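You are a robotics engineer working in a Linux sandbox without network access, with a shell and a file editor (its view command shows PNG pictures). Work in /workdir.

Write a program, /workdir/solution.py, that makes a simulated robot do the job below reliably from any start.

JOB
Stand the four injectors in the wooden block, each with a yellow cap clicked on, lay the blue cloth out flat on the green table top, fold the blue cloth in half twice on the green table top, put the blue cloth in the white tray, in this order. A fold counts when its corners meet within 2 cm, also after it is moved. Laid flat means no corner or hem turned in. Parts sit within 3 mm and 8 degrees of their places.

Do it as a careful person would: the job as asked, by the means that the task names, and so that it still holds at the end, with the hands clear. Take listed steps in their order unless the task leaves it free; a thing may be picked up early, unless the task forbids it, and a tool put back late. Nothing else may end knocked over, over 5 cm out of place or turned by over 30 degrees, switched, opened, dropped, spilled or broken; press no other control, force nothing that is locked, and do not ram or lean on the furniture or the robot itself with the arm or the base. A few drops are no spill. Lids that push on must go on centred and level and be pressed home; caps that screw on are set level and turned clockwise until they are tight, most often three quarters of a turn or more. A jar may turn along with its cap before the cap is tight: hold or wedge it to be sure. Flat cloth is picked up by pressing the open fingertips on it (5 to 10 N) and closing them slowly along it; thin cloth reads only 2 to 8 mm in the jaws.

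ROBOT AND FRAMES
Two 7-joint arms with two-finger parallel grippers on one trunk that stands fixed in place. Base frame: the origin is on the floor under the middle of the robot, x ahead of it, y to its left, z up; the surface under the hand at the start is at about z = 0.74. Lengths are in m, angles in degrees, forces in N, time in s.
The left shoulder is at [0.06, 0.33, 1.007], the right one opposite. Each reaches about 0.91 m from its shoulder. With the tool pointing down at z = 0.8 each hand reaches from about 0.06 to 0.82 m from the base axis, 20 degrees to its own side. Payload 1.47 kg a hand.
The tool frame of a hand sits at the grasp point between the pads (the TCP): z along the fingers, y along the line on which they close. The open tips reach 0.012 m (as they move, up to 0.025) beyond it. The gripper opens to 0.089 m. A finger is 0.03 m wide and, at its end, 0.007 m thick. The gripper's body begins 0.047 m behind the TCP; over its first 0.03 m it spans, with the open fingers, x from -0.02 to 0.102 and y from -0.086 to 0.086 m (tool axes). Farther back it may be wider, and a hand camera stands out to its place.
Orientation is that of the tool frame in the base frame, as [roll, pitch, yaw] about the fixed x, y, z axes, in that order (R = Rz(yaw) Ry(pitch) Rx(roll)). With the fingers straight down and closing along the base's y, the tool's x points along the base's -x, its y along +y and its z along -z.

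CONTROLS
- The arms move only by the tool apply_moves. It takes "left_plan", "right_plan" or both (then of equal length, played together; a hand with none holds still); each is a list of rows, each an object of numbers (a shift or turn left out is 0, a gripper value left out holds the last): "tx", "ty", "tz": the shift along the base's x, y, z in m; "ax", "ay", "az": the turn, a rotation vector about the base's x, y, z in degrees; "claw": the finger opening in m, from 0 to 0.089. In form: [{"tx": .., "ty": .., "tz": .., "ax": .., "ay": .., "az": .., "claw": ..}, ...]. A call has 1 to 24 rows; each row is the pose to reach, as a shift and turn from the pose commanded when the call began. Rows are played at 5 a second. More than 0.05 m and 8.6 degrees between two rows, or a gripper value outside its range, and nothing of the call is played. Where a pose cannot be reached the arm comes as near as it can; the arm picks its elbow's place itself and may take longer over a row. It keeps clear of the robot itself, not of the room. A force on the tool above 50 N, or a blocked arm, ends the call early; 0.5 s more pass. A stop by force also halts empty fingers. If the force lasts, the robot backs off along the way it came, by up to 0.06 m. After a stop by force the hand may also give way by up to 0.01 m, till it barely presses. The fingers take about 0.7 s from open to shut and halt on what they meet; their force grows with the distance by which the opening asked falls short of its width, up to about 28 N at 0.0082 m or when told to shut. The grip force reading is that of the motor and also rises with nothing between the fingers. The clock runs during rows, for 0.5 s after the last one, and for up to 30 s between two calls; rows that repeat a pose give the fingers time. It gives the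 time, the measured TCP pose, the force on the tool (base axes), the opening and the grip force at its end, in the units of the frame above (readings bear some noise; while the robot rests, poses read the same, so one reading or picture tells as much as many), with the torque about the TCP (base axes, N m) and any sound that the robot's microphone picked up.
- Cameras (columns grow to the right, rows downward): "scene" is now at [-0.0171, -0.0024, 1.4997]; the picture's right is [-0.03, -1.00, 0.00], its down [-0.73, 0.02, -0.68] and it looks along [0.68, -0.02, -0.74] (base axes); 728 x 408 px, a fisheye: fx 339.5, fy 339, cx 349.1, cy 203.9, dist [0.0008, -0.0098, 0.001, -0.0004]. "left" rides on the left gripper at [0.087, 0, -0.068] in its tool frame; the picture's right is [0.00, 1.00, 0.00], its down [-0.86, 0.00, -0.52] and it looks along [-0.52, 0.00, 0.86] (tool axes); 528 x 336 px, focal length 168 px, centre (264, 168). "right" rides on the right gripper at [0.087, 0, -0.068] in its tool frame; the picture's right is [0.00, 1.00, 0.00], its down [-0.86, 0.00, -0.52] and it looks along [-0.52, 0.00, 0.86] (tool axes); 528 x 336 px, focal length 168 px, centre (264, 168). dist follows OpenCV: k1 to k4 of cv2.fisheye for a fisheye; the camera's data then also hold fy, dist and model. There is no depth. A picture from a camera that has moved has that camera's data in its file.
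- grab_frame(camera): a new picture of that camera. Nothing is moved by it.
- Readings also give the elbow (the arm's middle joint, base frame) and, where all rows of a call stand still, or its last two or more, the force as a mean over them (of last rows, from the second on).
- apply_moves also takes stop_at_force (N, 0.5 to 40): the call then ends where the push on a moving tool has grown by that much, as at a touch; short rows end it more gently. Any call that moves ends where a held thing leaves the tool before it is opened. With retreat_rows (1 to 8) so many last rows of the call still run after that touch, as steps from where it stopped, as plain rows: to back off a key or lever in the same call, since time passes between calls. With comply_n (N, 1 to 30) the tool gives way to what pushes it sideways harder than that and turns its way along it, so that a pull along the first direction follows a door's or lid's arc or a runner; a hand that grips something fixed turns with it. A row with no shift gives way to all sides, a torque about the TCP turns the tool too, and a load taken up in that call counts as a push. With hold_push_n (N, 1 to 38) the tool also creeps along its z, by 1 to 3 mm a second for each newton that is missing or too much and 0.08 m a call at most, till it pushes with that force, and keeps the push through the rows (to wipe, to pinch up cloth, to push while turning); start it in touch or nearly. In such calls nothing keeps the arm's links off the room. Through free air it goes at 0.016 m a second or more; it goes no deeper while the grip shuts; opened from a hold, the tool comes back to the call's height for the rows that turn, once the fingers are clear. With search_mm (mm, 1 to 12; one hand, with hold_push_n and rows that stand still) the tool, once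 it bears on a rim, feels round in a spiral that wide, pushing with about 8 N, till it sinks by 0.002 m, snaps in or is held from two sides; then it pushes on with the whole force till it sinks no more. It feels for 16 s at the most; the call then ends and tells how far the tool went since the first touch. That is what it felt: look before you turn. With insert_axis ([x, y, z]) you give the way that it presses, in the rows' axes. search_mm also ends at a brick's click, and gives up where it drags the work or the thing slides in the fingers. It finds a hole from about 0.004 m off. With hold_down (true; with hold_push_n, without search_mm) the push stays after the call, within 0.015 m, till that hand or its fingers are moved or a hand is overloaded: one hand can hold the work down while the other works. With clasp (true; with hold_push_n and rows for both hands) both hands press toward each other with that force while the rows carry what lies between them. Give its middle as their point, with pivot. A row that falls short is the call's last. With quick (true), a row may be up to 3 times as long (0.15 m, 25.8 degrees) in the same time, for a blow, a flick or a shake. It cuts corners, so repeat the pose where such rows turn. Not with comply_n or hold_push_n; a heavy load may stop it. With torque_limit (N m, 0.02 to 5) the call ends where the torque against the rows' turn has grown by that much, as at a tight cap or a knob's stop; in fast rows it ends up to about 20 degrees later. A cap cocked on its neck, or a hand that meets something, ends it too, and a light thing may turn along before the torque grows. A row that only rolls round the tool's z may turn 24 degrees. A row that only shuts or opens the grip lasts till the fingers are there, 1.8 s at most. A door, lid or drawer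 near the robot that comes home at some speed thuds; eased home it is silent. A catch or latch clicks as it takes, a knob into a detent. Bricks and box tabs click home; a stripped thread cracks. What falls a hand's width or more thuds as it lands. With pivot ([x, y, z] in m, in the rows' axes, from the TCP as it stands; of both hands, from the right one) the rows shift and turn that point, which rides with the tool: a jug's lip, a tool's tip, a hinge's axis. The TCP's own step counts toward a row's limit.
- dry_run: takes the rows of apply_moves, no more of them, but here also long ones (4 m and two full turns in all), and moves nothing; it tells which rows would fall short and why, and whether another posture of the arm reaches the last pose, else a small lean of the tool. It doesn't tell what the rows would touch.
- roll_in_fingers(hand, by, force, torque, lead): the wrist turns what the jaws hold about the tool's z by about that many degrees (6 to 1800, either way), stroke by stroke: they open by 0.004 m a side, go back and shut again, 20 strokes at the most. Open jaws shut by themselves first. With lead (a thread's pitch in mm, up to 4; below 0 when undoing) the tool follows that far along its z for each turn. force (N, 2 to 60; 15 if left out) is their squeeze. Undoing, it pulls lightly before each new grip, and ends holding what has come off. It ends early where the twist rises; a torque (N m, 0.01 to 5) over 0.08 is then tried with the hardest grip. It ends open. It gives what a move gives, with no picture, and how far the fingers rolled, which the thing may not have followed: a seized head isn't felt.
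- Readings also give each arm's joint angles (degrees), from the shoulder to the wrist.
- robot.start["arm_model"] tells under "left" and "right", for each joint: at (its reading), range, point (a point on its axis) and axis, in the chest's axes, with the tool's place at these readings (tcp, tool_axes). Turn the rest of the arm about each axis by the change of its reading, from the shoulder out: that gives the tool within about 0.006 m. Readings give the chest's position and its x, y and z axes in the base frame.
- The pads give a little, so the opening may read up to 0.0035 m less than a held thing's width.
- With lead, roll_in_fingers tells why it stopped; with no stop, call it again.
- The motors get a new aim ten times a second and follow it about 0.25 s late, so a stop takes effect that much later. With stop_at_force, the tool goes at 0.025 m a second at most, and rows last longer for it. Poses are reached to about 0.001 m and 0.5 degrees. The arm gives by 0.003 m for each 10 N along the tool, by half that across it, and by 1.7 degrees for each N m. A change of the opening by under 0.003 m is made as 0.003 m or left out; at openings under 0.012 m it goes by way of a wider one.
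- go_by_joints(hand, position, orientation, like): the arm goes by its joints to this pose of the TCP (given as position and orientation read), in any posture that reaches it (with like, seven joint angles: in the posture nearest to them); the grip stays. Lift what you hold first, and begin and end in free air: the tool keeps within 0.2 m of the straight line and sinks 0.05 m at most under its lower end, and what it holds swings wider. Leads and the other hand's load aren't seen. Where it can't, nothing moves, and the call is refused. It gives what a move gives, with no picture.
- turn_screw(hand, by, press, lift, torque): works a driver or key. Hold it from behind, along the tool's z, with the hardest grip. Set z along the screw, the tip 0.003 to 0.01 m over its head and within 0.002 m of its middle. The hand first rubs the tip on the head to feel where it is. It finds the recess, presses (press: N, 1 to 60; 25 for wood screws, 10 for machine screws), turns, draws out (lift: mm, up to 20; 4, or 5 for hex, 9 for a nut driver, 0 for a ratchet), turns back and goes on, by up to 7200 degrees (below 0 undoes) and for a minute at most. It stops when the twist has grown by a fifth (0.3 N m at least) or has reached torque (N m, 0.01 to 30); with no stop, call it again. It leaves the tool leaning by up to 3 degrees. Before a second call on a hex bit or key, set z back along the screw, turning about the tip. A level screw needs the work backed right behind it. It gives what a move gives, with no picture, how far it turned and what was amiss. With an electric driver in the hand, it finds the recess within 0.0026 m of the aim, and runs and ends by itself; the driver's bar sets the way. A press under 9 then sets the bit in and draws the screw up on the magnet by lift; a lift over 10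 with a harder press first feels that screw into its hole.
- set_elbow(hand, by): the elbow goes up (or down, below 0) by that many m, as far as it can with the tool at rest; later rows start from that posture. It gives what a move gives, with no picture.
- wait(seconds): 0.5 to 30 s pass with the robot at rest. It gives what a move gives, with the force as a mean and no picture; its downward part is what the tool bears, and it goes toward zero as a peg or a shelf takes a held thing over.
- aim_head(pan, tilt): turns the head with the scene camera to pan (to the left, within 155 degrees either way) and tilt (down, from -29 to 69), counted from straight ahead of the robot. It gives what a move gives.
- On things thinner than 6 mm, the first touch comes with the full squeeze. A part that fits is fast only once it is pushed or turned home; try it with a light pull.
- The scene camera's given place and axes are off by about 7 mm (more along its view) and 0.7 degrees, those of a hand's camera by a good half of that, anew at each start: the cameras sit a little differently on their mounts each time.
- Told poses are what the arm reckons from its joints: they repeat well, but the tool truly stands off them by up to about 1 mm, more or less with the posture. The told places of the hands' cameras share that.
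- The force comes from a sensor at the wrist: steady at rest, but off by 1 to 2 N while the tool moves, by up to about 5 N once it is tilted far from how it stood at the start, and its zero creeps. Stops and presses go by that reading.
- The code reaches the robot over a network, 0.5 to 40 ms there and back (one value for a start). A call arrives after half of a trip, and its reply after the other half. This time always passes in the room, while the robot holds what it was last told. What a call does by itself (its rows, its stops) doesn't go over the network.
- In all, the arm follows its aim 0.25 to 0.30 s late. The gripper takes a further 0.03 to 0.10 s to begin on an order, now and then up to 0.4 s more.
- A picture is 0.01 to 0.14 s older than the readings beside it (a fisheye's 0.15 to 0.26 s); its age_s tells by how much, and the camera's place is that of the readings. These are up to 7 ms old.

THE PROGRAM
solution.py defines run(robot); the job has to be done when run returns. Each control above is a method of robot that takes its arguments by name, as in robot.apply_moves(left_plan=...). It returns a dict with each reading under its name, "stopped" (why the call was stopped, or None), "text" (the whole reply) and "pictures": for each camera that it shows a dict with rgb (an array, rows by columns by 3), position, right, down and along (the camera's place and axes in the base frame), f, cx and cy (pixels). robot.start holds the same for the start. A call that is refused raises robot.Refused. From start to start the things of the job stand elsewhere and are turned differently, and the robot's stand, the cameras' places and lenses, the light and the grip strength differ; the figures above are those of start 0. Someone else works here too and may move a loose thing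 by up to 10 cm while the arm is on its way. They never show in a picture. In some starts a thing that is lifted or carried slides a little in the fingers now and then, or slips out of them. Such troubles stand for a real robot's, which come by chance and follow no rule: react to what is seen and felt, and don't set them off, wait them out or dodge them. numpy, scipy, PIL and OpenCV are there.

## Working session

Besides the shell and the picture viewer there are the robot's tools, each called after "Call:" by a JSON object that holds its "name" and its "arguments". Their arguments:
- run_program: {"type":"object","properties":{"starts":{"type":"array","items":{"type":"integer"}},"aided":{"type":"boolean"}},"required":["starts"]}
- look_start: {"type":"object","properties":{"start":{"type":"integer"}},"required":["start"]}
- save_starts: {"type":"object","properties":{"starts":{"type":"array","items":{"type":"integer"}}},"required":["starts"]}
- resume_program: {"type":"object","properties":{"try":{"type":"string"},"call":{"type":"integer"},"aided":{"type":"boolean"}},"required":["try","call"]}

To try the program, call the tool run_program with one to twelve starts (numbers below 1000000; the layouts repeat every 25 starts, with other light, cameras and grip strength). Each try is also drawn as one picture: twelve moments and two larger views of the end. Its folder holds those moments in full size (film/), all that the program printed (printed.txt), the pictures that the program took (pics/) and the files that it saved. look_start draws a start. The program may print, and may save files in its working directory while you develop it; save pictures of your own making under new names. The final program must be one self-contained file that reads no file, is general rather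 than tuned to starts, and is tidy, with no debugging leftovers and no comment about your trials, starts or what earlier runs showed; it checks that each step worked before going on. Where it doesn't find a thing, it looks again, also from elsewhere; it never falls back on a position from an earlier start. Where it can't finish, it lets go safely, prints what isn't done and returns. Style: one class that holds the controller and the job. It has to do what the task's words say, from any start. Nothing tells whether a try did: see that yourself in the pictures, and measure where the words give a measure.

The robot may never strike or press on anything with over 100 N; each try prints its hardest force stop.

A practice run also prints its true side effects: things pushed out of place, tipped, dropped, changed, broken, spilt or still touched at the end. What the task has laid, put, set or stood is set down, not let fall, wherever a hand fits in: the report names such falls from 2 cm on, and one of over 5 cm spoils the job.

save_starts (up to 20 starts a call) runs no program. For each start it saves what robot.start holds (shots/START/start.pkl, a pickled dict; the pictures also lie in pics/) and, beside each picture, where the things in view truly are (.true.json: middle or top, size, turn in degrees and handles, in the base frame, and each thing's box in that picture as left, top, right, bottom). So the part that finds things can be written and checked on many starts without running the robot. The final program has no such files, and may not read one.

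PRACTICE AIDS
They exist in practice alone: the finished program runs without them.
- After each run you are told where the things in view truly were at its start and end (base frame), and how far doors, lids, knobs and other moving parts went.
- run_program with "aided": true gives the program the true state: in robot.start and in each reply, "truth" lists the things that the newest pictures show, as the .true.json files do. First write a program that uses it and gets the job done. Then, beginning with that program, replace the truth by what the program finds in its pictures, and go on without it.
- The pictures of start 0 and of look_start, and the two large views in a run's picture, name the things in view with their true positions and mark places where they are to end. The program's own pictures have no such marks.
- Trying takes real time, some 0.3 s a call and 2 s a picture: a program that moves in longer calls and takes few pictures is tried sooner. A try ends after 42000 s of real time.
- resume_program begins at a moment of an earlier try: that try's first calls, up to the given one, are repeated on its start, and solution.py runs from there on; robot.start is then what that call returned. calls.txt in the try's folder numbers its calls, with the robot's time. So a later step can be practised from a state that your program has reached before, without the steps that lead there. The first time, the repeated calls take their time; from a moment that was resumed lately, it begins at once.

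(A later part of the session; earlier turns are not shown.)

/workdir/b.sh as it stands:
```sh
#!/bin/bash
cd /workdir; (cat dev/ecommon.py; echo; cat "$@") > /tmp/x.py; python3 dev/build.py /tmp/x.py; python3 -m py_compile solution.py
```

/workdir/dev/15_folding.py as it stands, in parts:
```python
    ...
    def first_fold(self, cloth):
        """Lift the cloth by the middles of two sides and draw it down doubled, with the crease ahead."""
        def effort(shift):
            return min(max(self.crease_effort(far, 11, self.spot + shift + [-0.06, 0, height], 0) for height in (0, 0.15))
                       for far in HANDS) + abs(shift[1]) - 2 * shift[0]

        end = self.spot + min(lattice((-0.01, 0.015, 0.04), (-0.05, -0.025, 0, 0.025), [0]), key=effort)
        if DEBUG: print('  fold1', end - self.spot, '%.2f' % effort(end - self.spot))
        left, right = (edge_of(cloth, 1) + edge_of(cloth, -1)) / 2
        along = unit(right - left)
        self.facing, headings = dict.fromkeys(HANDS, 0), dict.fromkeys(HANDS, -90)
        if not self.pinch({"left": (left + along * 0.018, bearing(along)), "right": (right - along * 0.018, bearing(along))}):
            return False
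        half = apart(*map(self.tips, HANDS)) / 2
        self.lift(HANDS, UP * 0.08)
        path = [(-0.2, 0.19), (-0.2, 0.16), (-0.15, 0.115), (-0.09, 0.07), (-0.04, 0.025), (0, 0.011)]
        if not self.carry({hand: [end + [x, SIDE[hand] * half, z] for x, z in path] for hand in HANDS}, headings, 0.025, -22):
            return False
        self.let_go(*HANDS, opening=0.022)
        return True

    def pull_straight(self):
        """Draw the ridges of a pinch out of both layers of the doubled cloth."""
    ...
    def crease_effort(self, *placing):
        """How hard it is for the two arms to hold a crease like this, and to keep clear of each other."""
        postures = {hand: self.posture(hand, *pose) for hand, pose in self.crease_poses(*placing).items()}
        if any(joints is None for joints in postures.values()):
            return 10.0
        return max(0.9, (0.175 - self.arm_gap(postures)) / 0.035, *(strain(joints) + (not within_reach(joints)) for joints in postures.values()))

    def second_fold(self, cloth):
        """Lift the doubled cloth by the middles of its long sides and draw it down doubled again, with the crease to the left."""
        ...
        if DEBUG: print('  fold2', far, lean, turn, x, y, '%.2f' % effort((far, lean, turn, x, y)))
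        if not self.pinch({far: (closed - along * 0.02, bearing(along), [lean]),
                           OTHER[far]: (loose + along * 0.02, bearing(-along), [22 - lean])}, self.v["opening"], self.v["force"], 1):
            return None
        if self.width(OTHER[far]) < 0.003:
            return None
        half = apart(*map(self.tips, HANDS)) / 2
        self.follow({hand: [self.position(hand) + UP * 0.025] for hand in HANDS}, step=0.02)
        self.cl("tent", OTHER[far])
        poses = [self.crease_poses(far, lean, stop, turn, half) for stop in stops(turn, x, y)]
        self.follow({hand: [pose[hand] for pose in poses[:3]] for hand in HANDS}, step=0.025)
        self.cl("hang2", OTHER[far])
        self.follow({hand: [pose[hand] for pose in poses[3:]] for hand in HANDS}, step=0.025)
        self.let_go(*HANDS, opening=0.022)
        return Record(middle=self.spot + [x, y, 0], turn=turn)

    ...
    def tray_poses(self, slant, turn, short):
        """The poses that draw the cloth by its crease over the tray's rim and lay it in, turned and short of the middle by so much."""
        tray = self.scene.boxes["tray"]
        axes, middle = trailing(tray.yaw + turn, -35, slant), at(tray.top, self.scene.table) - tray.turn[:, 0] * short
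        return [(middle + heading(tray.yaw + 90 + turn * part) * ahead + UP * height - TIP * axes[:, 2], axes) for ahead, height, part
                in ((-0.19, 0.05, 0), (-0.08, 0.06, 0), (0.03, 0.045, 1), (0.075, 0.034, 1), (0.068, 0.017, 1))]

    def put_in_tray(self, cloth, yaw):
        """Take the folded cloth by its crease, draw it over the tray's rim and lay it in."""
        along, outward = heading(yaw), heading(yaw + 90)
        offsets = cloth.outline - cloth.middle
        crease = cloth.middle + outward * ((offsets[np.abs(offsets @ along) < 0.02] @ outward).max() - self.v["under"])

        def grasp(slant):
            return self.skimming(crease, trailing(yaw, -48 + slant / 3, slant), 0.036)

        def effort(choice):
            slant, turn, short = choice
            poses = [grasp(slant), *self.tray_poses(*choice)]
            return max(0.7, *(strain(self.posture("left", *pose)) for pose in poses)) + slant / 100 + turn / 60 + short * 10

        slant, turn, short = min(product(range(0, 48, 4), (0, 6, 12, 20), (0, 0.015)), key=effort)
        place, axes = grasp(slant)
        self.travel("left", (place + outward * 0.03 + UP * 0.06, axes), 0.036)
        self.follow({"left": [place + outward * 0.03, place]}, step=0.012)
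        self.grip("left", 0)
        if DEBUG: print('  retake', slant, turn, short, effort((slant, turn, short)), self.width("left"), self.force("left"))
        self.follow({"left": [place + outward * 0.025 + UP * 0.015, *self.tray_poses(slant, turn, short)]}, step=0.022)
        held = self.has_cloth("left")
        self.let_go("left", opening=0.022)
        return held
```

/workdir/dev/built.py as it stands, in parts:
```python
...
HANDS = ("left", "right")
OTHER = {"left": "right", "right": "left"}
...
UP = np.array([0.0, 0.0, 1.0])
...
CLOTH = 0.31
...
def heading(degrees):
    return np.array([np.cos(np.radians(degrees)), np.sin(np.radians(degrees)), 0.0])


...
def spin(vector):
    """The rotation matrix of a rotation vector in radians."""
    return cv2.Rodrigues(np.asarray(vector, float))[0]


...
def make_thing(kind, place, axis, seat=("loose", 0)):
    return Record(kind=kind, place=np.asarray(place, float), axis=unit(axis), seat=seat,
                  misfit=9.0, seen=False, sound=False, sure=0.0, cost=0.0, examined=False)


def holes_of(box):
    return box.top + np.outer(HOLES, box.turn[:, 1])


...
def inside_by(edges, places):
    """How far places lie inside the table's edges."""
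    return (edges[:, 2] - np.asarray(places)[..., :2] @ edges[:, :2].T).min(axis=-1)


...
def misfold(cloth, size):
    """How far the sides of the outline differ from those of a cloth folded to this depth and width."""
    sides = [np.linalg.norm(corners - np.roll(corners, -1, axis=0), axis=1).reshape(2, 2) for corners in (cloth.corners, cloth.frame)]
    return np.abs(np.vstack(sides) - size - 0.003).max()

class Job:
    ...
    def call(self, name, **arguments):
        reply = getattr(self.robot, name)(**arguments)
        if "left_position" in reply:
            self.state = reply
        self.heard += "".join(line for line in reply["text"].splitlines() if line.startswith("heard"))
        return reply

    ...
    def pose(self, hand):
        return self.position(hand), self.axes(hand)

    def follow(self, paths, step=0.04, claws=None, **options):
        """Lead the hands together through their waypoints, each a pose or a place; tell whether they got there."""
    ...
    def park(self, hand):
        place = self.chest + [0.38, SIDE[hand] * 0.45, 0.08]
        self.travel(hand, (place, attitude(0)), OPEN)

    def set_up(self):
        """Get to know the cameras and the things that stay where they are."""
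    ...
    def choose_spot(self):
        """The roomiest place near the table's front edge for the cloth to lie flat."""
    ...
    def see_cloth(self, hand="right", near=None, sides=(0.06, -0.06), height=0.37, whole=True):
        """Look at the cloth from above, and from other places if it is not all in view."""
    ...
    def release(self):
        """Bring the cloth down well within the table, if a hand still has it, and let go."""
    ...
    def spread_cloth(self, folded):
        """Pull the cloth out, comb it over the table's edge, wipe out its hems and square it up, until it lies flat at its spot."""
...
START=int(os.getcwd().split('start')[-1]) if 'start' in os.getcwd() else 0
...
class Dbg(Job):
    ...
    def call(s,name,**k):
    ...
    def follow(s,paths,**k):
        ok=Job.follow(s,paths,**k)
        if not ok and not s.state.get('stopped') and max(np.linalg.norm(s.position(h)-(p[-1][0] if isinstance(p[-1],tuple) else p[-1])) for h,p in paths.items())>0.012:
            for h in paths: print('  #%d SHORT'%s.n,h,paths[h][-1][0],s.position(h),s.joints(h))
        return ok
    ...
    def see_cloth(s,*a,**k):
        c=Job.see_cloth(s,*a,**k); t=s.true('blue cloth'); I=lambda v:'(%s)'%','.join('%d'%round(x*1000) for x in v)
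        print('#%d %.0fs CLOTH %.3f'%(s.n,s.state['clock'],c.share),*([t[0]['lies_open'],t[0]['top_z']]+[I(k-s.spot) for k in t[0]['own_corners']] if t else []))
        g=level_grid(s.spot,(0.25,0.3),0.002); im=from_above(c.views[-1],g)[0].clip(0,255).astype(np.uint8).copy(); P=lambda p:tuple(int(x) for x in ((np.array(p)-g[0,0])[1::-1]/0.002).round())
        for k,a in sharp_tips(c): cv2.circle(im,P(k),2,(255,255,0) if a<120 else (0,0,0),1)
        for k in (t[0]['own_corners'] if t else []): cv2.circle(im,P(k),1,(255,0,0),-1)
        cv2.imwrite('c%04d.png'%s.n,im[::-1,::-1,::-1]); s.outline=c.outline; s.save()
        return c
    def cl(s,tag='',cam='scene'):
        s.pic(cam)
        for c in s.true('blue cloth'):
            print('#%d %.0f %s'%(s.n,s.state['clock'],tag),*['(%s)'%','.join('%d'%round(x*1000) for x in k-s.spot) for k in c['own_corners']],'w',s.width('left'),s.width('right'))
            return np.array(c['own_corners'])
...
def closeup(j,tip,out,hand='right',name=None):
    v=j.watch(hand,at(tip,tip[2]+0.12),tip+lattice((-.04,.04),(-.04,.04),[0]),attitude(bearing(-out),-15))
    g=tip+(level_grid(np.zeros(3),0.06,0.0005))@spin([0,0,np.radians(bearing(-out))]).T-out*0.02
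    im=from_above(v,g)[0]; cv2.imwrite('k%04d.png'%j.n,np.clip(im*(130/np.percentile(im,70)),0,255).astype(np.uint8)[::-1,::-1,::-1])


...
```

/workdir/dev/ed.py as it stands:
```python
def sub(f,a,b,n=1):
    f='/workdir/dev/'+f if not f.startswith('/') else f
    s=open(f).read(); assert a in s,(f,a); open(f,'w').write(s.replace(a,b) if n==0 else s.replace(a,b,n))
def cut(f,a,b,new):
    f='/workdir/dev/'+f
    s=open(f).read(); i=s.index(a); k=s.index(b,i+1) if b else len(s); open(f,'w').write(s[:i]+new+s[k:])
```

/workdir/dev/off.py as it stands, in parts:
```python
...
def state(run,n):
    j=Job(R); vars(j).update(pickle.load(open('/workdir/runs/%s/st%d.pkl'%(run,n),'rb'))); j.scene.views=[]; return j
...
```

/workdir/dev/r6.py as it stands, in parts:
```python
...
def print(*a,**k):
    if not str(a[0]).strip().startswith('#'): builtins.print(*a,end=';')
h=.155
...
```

```bash
cd /workdir && cat > /tmp/p.py <<'EOF'
exec(open('dev/ed.py').read())
sub('15_folding.py','''        path = [(-0.2, 0.19), (-0.2, 0.16), (-0.15, 0.115), (-0.09, 0.07), (-0.04, 0.025), (0, 0.011)]
''','''        brink = -inside_by(self.scene.edges, end)
        path = [(brink - 0.03, 0.19), (brink - 0.03, 0.1), (-0.1, 0.065), (-0.04, 0.025), (0, 0.011)]
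''')
sub('15_folding.py','(0.175 - self.arm_gap','(0.185 - self.arm_gap')
sub('15_folding.py','''        self.follow({hand: [pose[hand] for pose in poses[:3]] for hand in HANDS}, step=0.025)
''','''        self.follow({hand: [pose[hand] for pose in poses[:2]] for hand in HANDS}, step=0.025)
        self.call("set_elbow", hand=far, by=0.3)
        self.follow({hand: [pose[hand] for pose in poses[1:3]] for hand in HANDS}, step=0.025)
''')
sub('15_folding.py','''        self.cl("tent", OTHER[far])
''','')
sub('15_folding.py','''        self.follow({"left": [place + outward * 0.025 + UP * 0.015, *self.tray_poses(slant, turn, short)]}, step=0.022)
''','''        self.cl("shut", "left")
        self.follow({"left": [place + outward * 0.025 + UP * 0.015, *self.tray_poses(slant, turn, short)[:1]]}, step=0.022)
        self.cl("side", "left")
        self.follow({"left": self.tray_poses(slant, turn, short)[1:]}, step=0.022)
''')
EOF
python3 /tmp/p.py; cat > dev/e21.py <<'EOF'
def variant(i): return dict(under=0.01,force=9,opening=0.068,aside=0)
def run(robot):
    j=Dbg(robot); j.limit=900; t0=time.time(); j.v=variant(START)
    try:
        j.set_up(); j.scene.heaps=[]; j.park('left'); j.choose_spot()
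        j.scene.things=[make_thing('injector',h+UP*0.005,UP,(n,i)) for n in ('block','rack') for i,h in enumerate(holes_of(j.scene.boxes[n]))]
        c=j.spread_cloth(False)
        j.first_fold(c); j.release()
        for k in range(3):
            c=j.see_cloth(); print('mis1',misfold(c,(CLOTH/2,CLOTH)))
            e=j.second_fold(c); j.release()
            if e is not None: break
            j.pull_straight()
        j.e=e; c=j.see_cloth(); o=(c.outline-e.middle)@spin([0,0,np.radians(e.turn)]); print('mis2 %.3f'%misfold(c,(CLOTH/2,CLOTH/2)),*(np.r_[o.min(0)[:2],o.max(0)[:2]]*1000).round().astype(int))
        out=heading(e.turn-135); closeup(j,c.outline[np.argmax(c.outline@out)],out); j.cl('fold','right')
        j.park('right')
        j.put_in_tray(c,e.turn); t=j.scene.boxes['tray']; c=j.see_cloth('left',t.top,(0,),0.25,False); o=(c.outline-t.top)@t.turn; print('tray',*(np.r_[o.min(0)[:2],o.max(0)[:2]]*1000).round().astype(int)); j.cl('end','left')
        print('DONE',j.n,j.state['clock'],time.time()-t0)
    except Exception:
        import traceback; print(traceback.format_exc())
EOF
cat > f3.sh <<'EOF'
#!/bin/bash
# corners in layer order (bottom first) at each stage
python3 - "$@" <<'PY'
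import sys,re,glob,numpy as np
for d in sorted(glob.glob('/workdir/runs/'+sys.argv[1]+'*')):
    L=[l.rstrip() for l in open(d+'/log.txt')]; order=range(4); turn=0;n=0; out=d.split('start')[-1]
    for i,l in enumerate(L):
        K=np.array([[int(x) for x in k] for k in re.findall(r'\((-?\d+),(-?\d+),(-?\d+)\)',l)]); nx=L[i+1] if i+1<len(L) else ''; w=l.split()
        if l.startswith('  fold2'): n+=1; out+=' F2 '+w[1][0]+' '+' '.join(w[2:5])
        if l.startswith('  retake'): out+='\n     R '+' '.join(w[1:4])+' w'+w[5]
        if l.startswith('tray'): out+=' '+l
        if l.startswith('mis2'): out+=' m%d'%(float(w[1])*1000)
        if n and ('STOP' in l or 'other arm' in l or 'SHORT' in l): out+=' !'+w[0]+('LOST' if 'left the tool' in l else 'meet' if 'other arm' in l else 'SHORT' if 'SHORT' in l else l[-110:-80])
        if 'Error' in l or 'Trouble' in l: out+=' '+l[:80]
        if ' pinch ' in l and n: out+=' '+','.join(h[0]+str(round(float(x)*1e4)) for h,x in re.findall(r"'(left|right)': \(.*?, -?\d+, ([\d.]+)\)",l))
        if len(K)!=4: continue
        S='S%.0f'%max(np.linalg.norm(a-b) for a in K for b in K)
        if nx.startswith('  flat'): order=[np.argmax(K[:,:2]@v) for v in ((-1,1),(1,1),(1,-1),(-1,-1))]; n=0
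        elif nx.startswith('mis1'): K=K[order]; out+=' F1 %s m%d %d,%d %d,%d'%(w[0],float(nx.split()[1])*1000,*(K[0]-K[1])[:2],*(K[3]-K[2])[:2])
        elif w[2] in('shut','side'): out+=' '+w[2]+' '+S
        elif w[2] in('fold','end'):
            K=K[order]; R=(K-K.mean(0))[:,:2]; out+=' | '+w[0]+' '+' '.join('%d,%d'%tuple(r[:2]) for r in R)+' z%d '%np.ptp(K[:,2])+S
    print(out)
PY
EOF
chmod +x f3.sh; ./b.sh dev/e21.py && python3 dev/r6.py 2>&1 | cut -c1-330
```

```text
@ 0.429 0.426   fold1 [0.04 0.   0.  ] 0.82;  fold2 left 18 0 -0.05 0.03 0.92;  retake 8 0 0 0.8211474155099341 0.0035 [0. 0. 0.];    17s;   f1 43s;   f2 55s gap=0.0331;   tray 18s;3;
@ 0.48 0.275   fold1 [0.04 0.   0.  ] 0.82;  fold2 right 18 -24 0 0.03 1.11;  retake 0 0 0 0.7 0.0035 [0. 0. 0.];    17s;   f1 42s;   f2 55s gap=0.0311;   tray 18s;4;
@ 0.58 0.373   fold1 [-0.01  -0.025  0.   ] 1.06;  fold2 right 11 -12 -0.05 -0.02 1.25;  retake 24 6 0 1.071687444110244 0.0035 [0. 0. 0.];    17s;   f1 42s;   f2 57s J6l=21.4 gap=0.0303;   tray 19s;4;
@ 0.38 0.275   fold1 [0.04 0.   0.  ] 0.82;  fold2 right 18 -24 0.05 0.03 1.06;  retake 0 0 0 0.7 0.0035 [0. 0. 0.];    17s;   f1 43s J4r=164;   f2 55s gap=0.0311;   tray 18s;3;
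@ 0.481 0.325   fold1 [0.04 0.   0.  ] 0.84;  fold2 right 18 -12 -0.05 0.03 1.04;  retake 16 6 0 0.96 0.0035 [0. 0. 0.];    17s;   f1 42s;   f2 56s gap=0.0329;   tray 18s;4;
@ 0.58 0.325   fold1 [-0.01  0.    0.  ] 1.03;  fold2 right 11 -12 -0.05 0.03 1.19;  retake 24 0 0 0.9824006472315584 0.0035 [0. 0. 0.];    17s;   f1 42s;   f2 56s J6l=21.2 gap=0.0303;   tray 18s;4;
@ 0.58 0.225   fold1 [-0.01   0.025  0.   ] 1.25;  fold2 right 11 -24 0 0.03 1.18;  retake 32 0 0.015 1.4301774709893509 0.0035 [0. 0. 0.];    17s;   f1 42s;   f2 55s gap=0.0285;   tray 18s J6l=18.5 clr=0.00615;5;
@ 0.48 0.275   fold1 [0.04 0.   0.  ] 0.82;  fold2 right 18 -24 0 0.03 1.11;  retake 16 0 0 0.86 0.0035 [0. 0. 0.];    17s;   f1 42s;   f2 55s gap=0.0311;   tray 18s;4;
@ 0.58 0.425   fold1 [-0.01 -0.05  0.  ] 1.17;  fold2 right 11 -24 -0.05 -0.02 1.56;  retake 32 20 0.015 1.6709627624983128 0.0035 [0. 0. 0.];    17s;   f1 43s;   f2 57s J6l=16.7 J7l=173 gap=0.0285;   tray 17s clr=0.00451;5;
@ 0.58 0.225   fold1 [-0.01   0.025  0.   ] 1.25;  fold2 right 11 -24 0 0.03 1.18;  retake 20 20 0.015 1.383333333333333 0.0035 [0. 0. 0.];    17s;   f1 42s;   f2 55s gap=0.0285;   tray 18s;5;
@ 0.38 0.225   fold1 [0.04 0.   0.  ] 0.82;  fold2 right 18 -24 0.05 0.03 1.06;  retake 0 0 0 0.7 0.0035 [0. 0. 0.];    17s;   f1 42s J4r=164;   f2 55s gap=0.0311;   tray 17s;4;
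```

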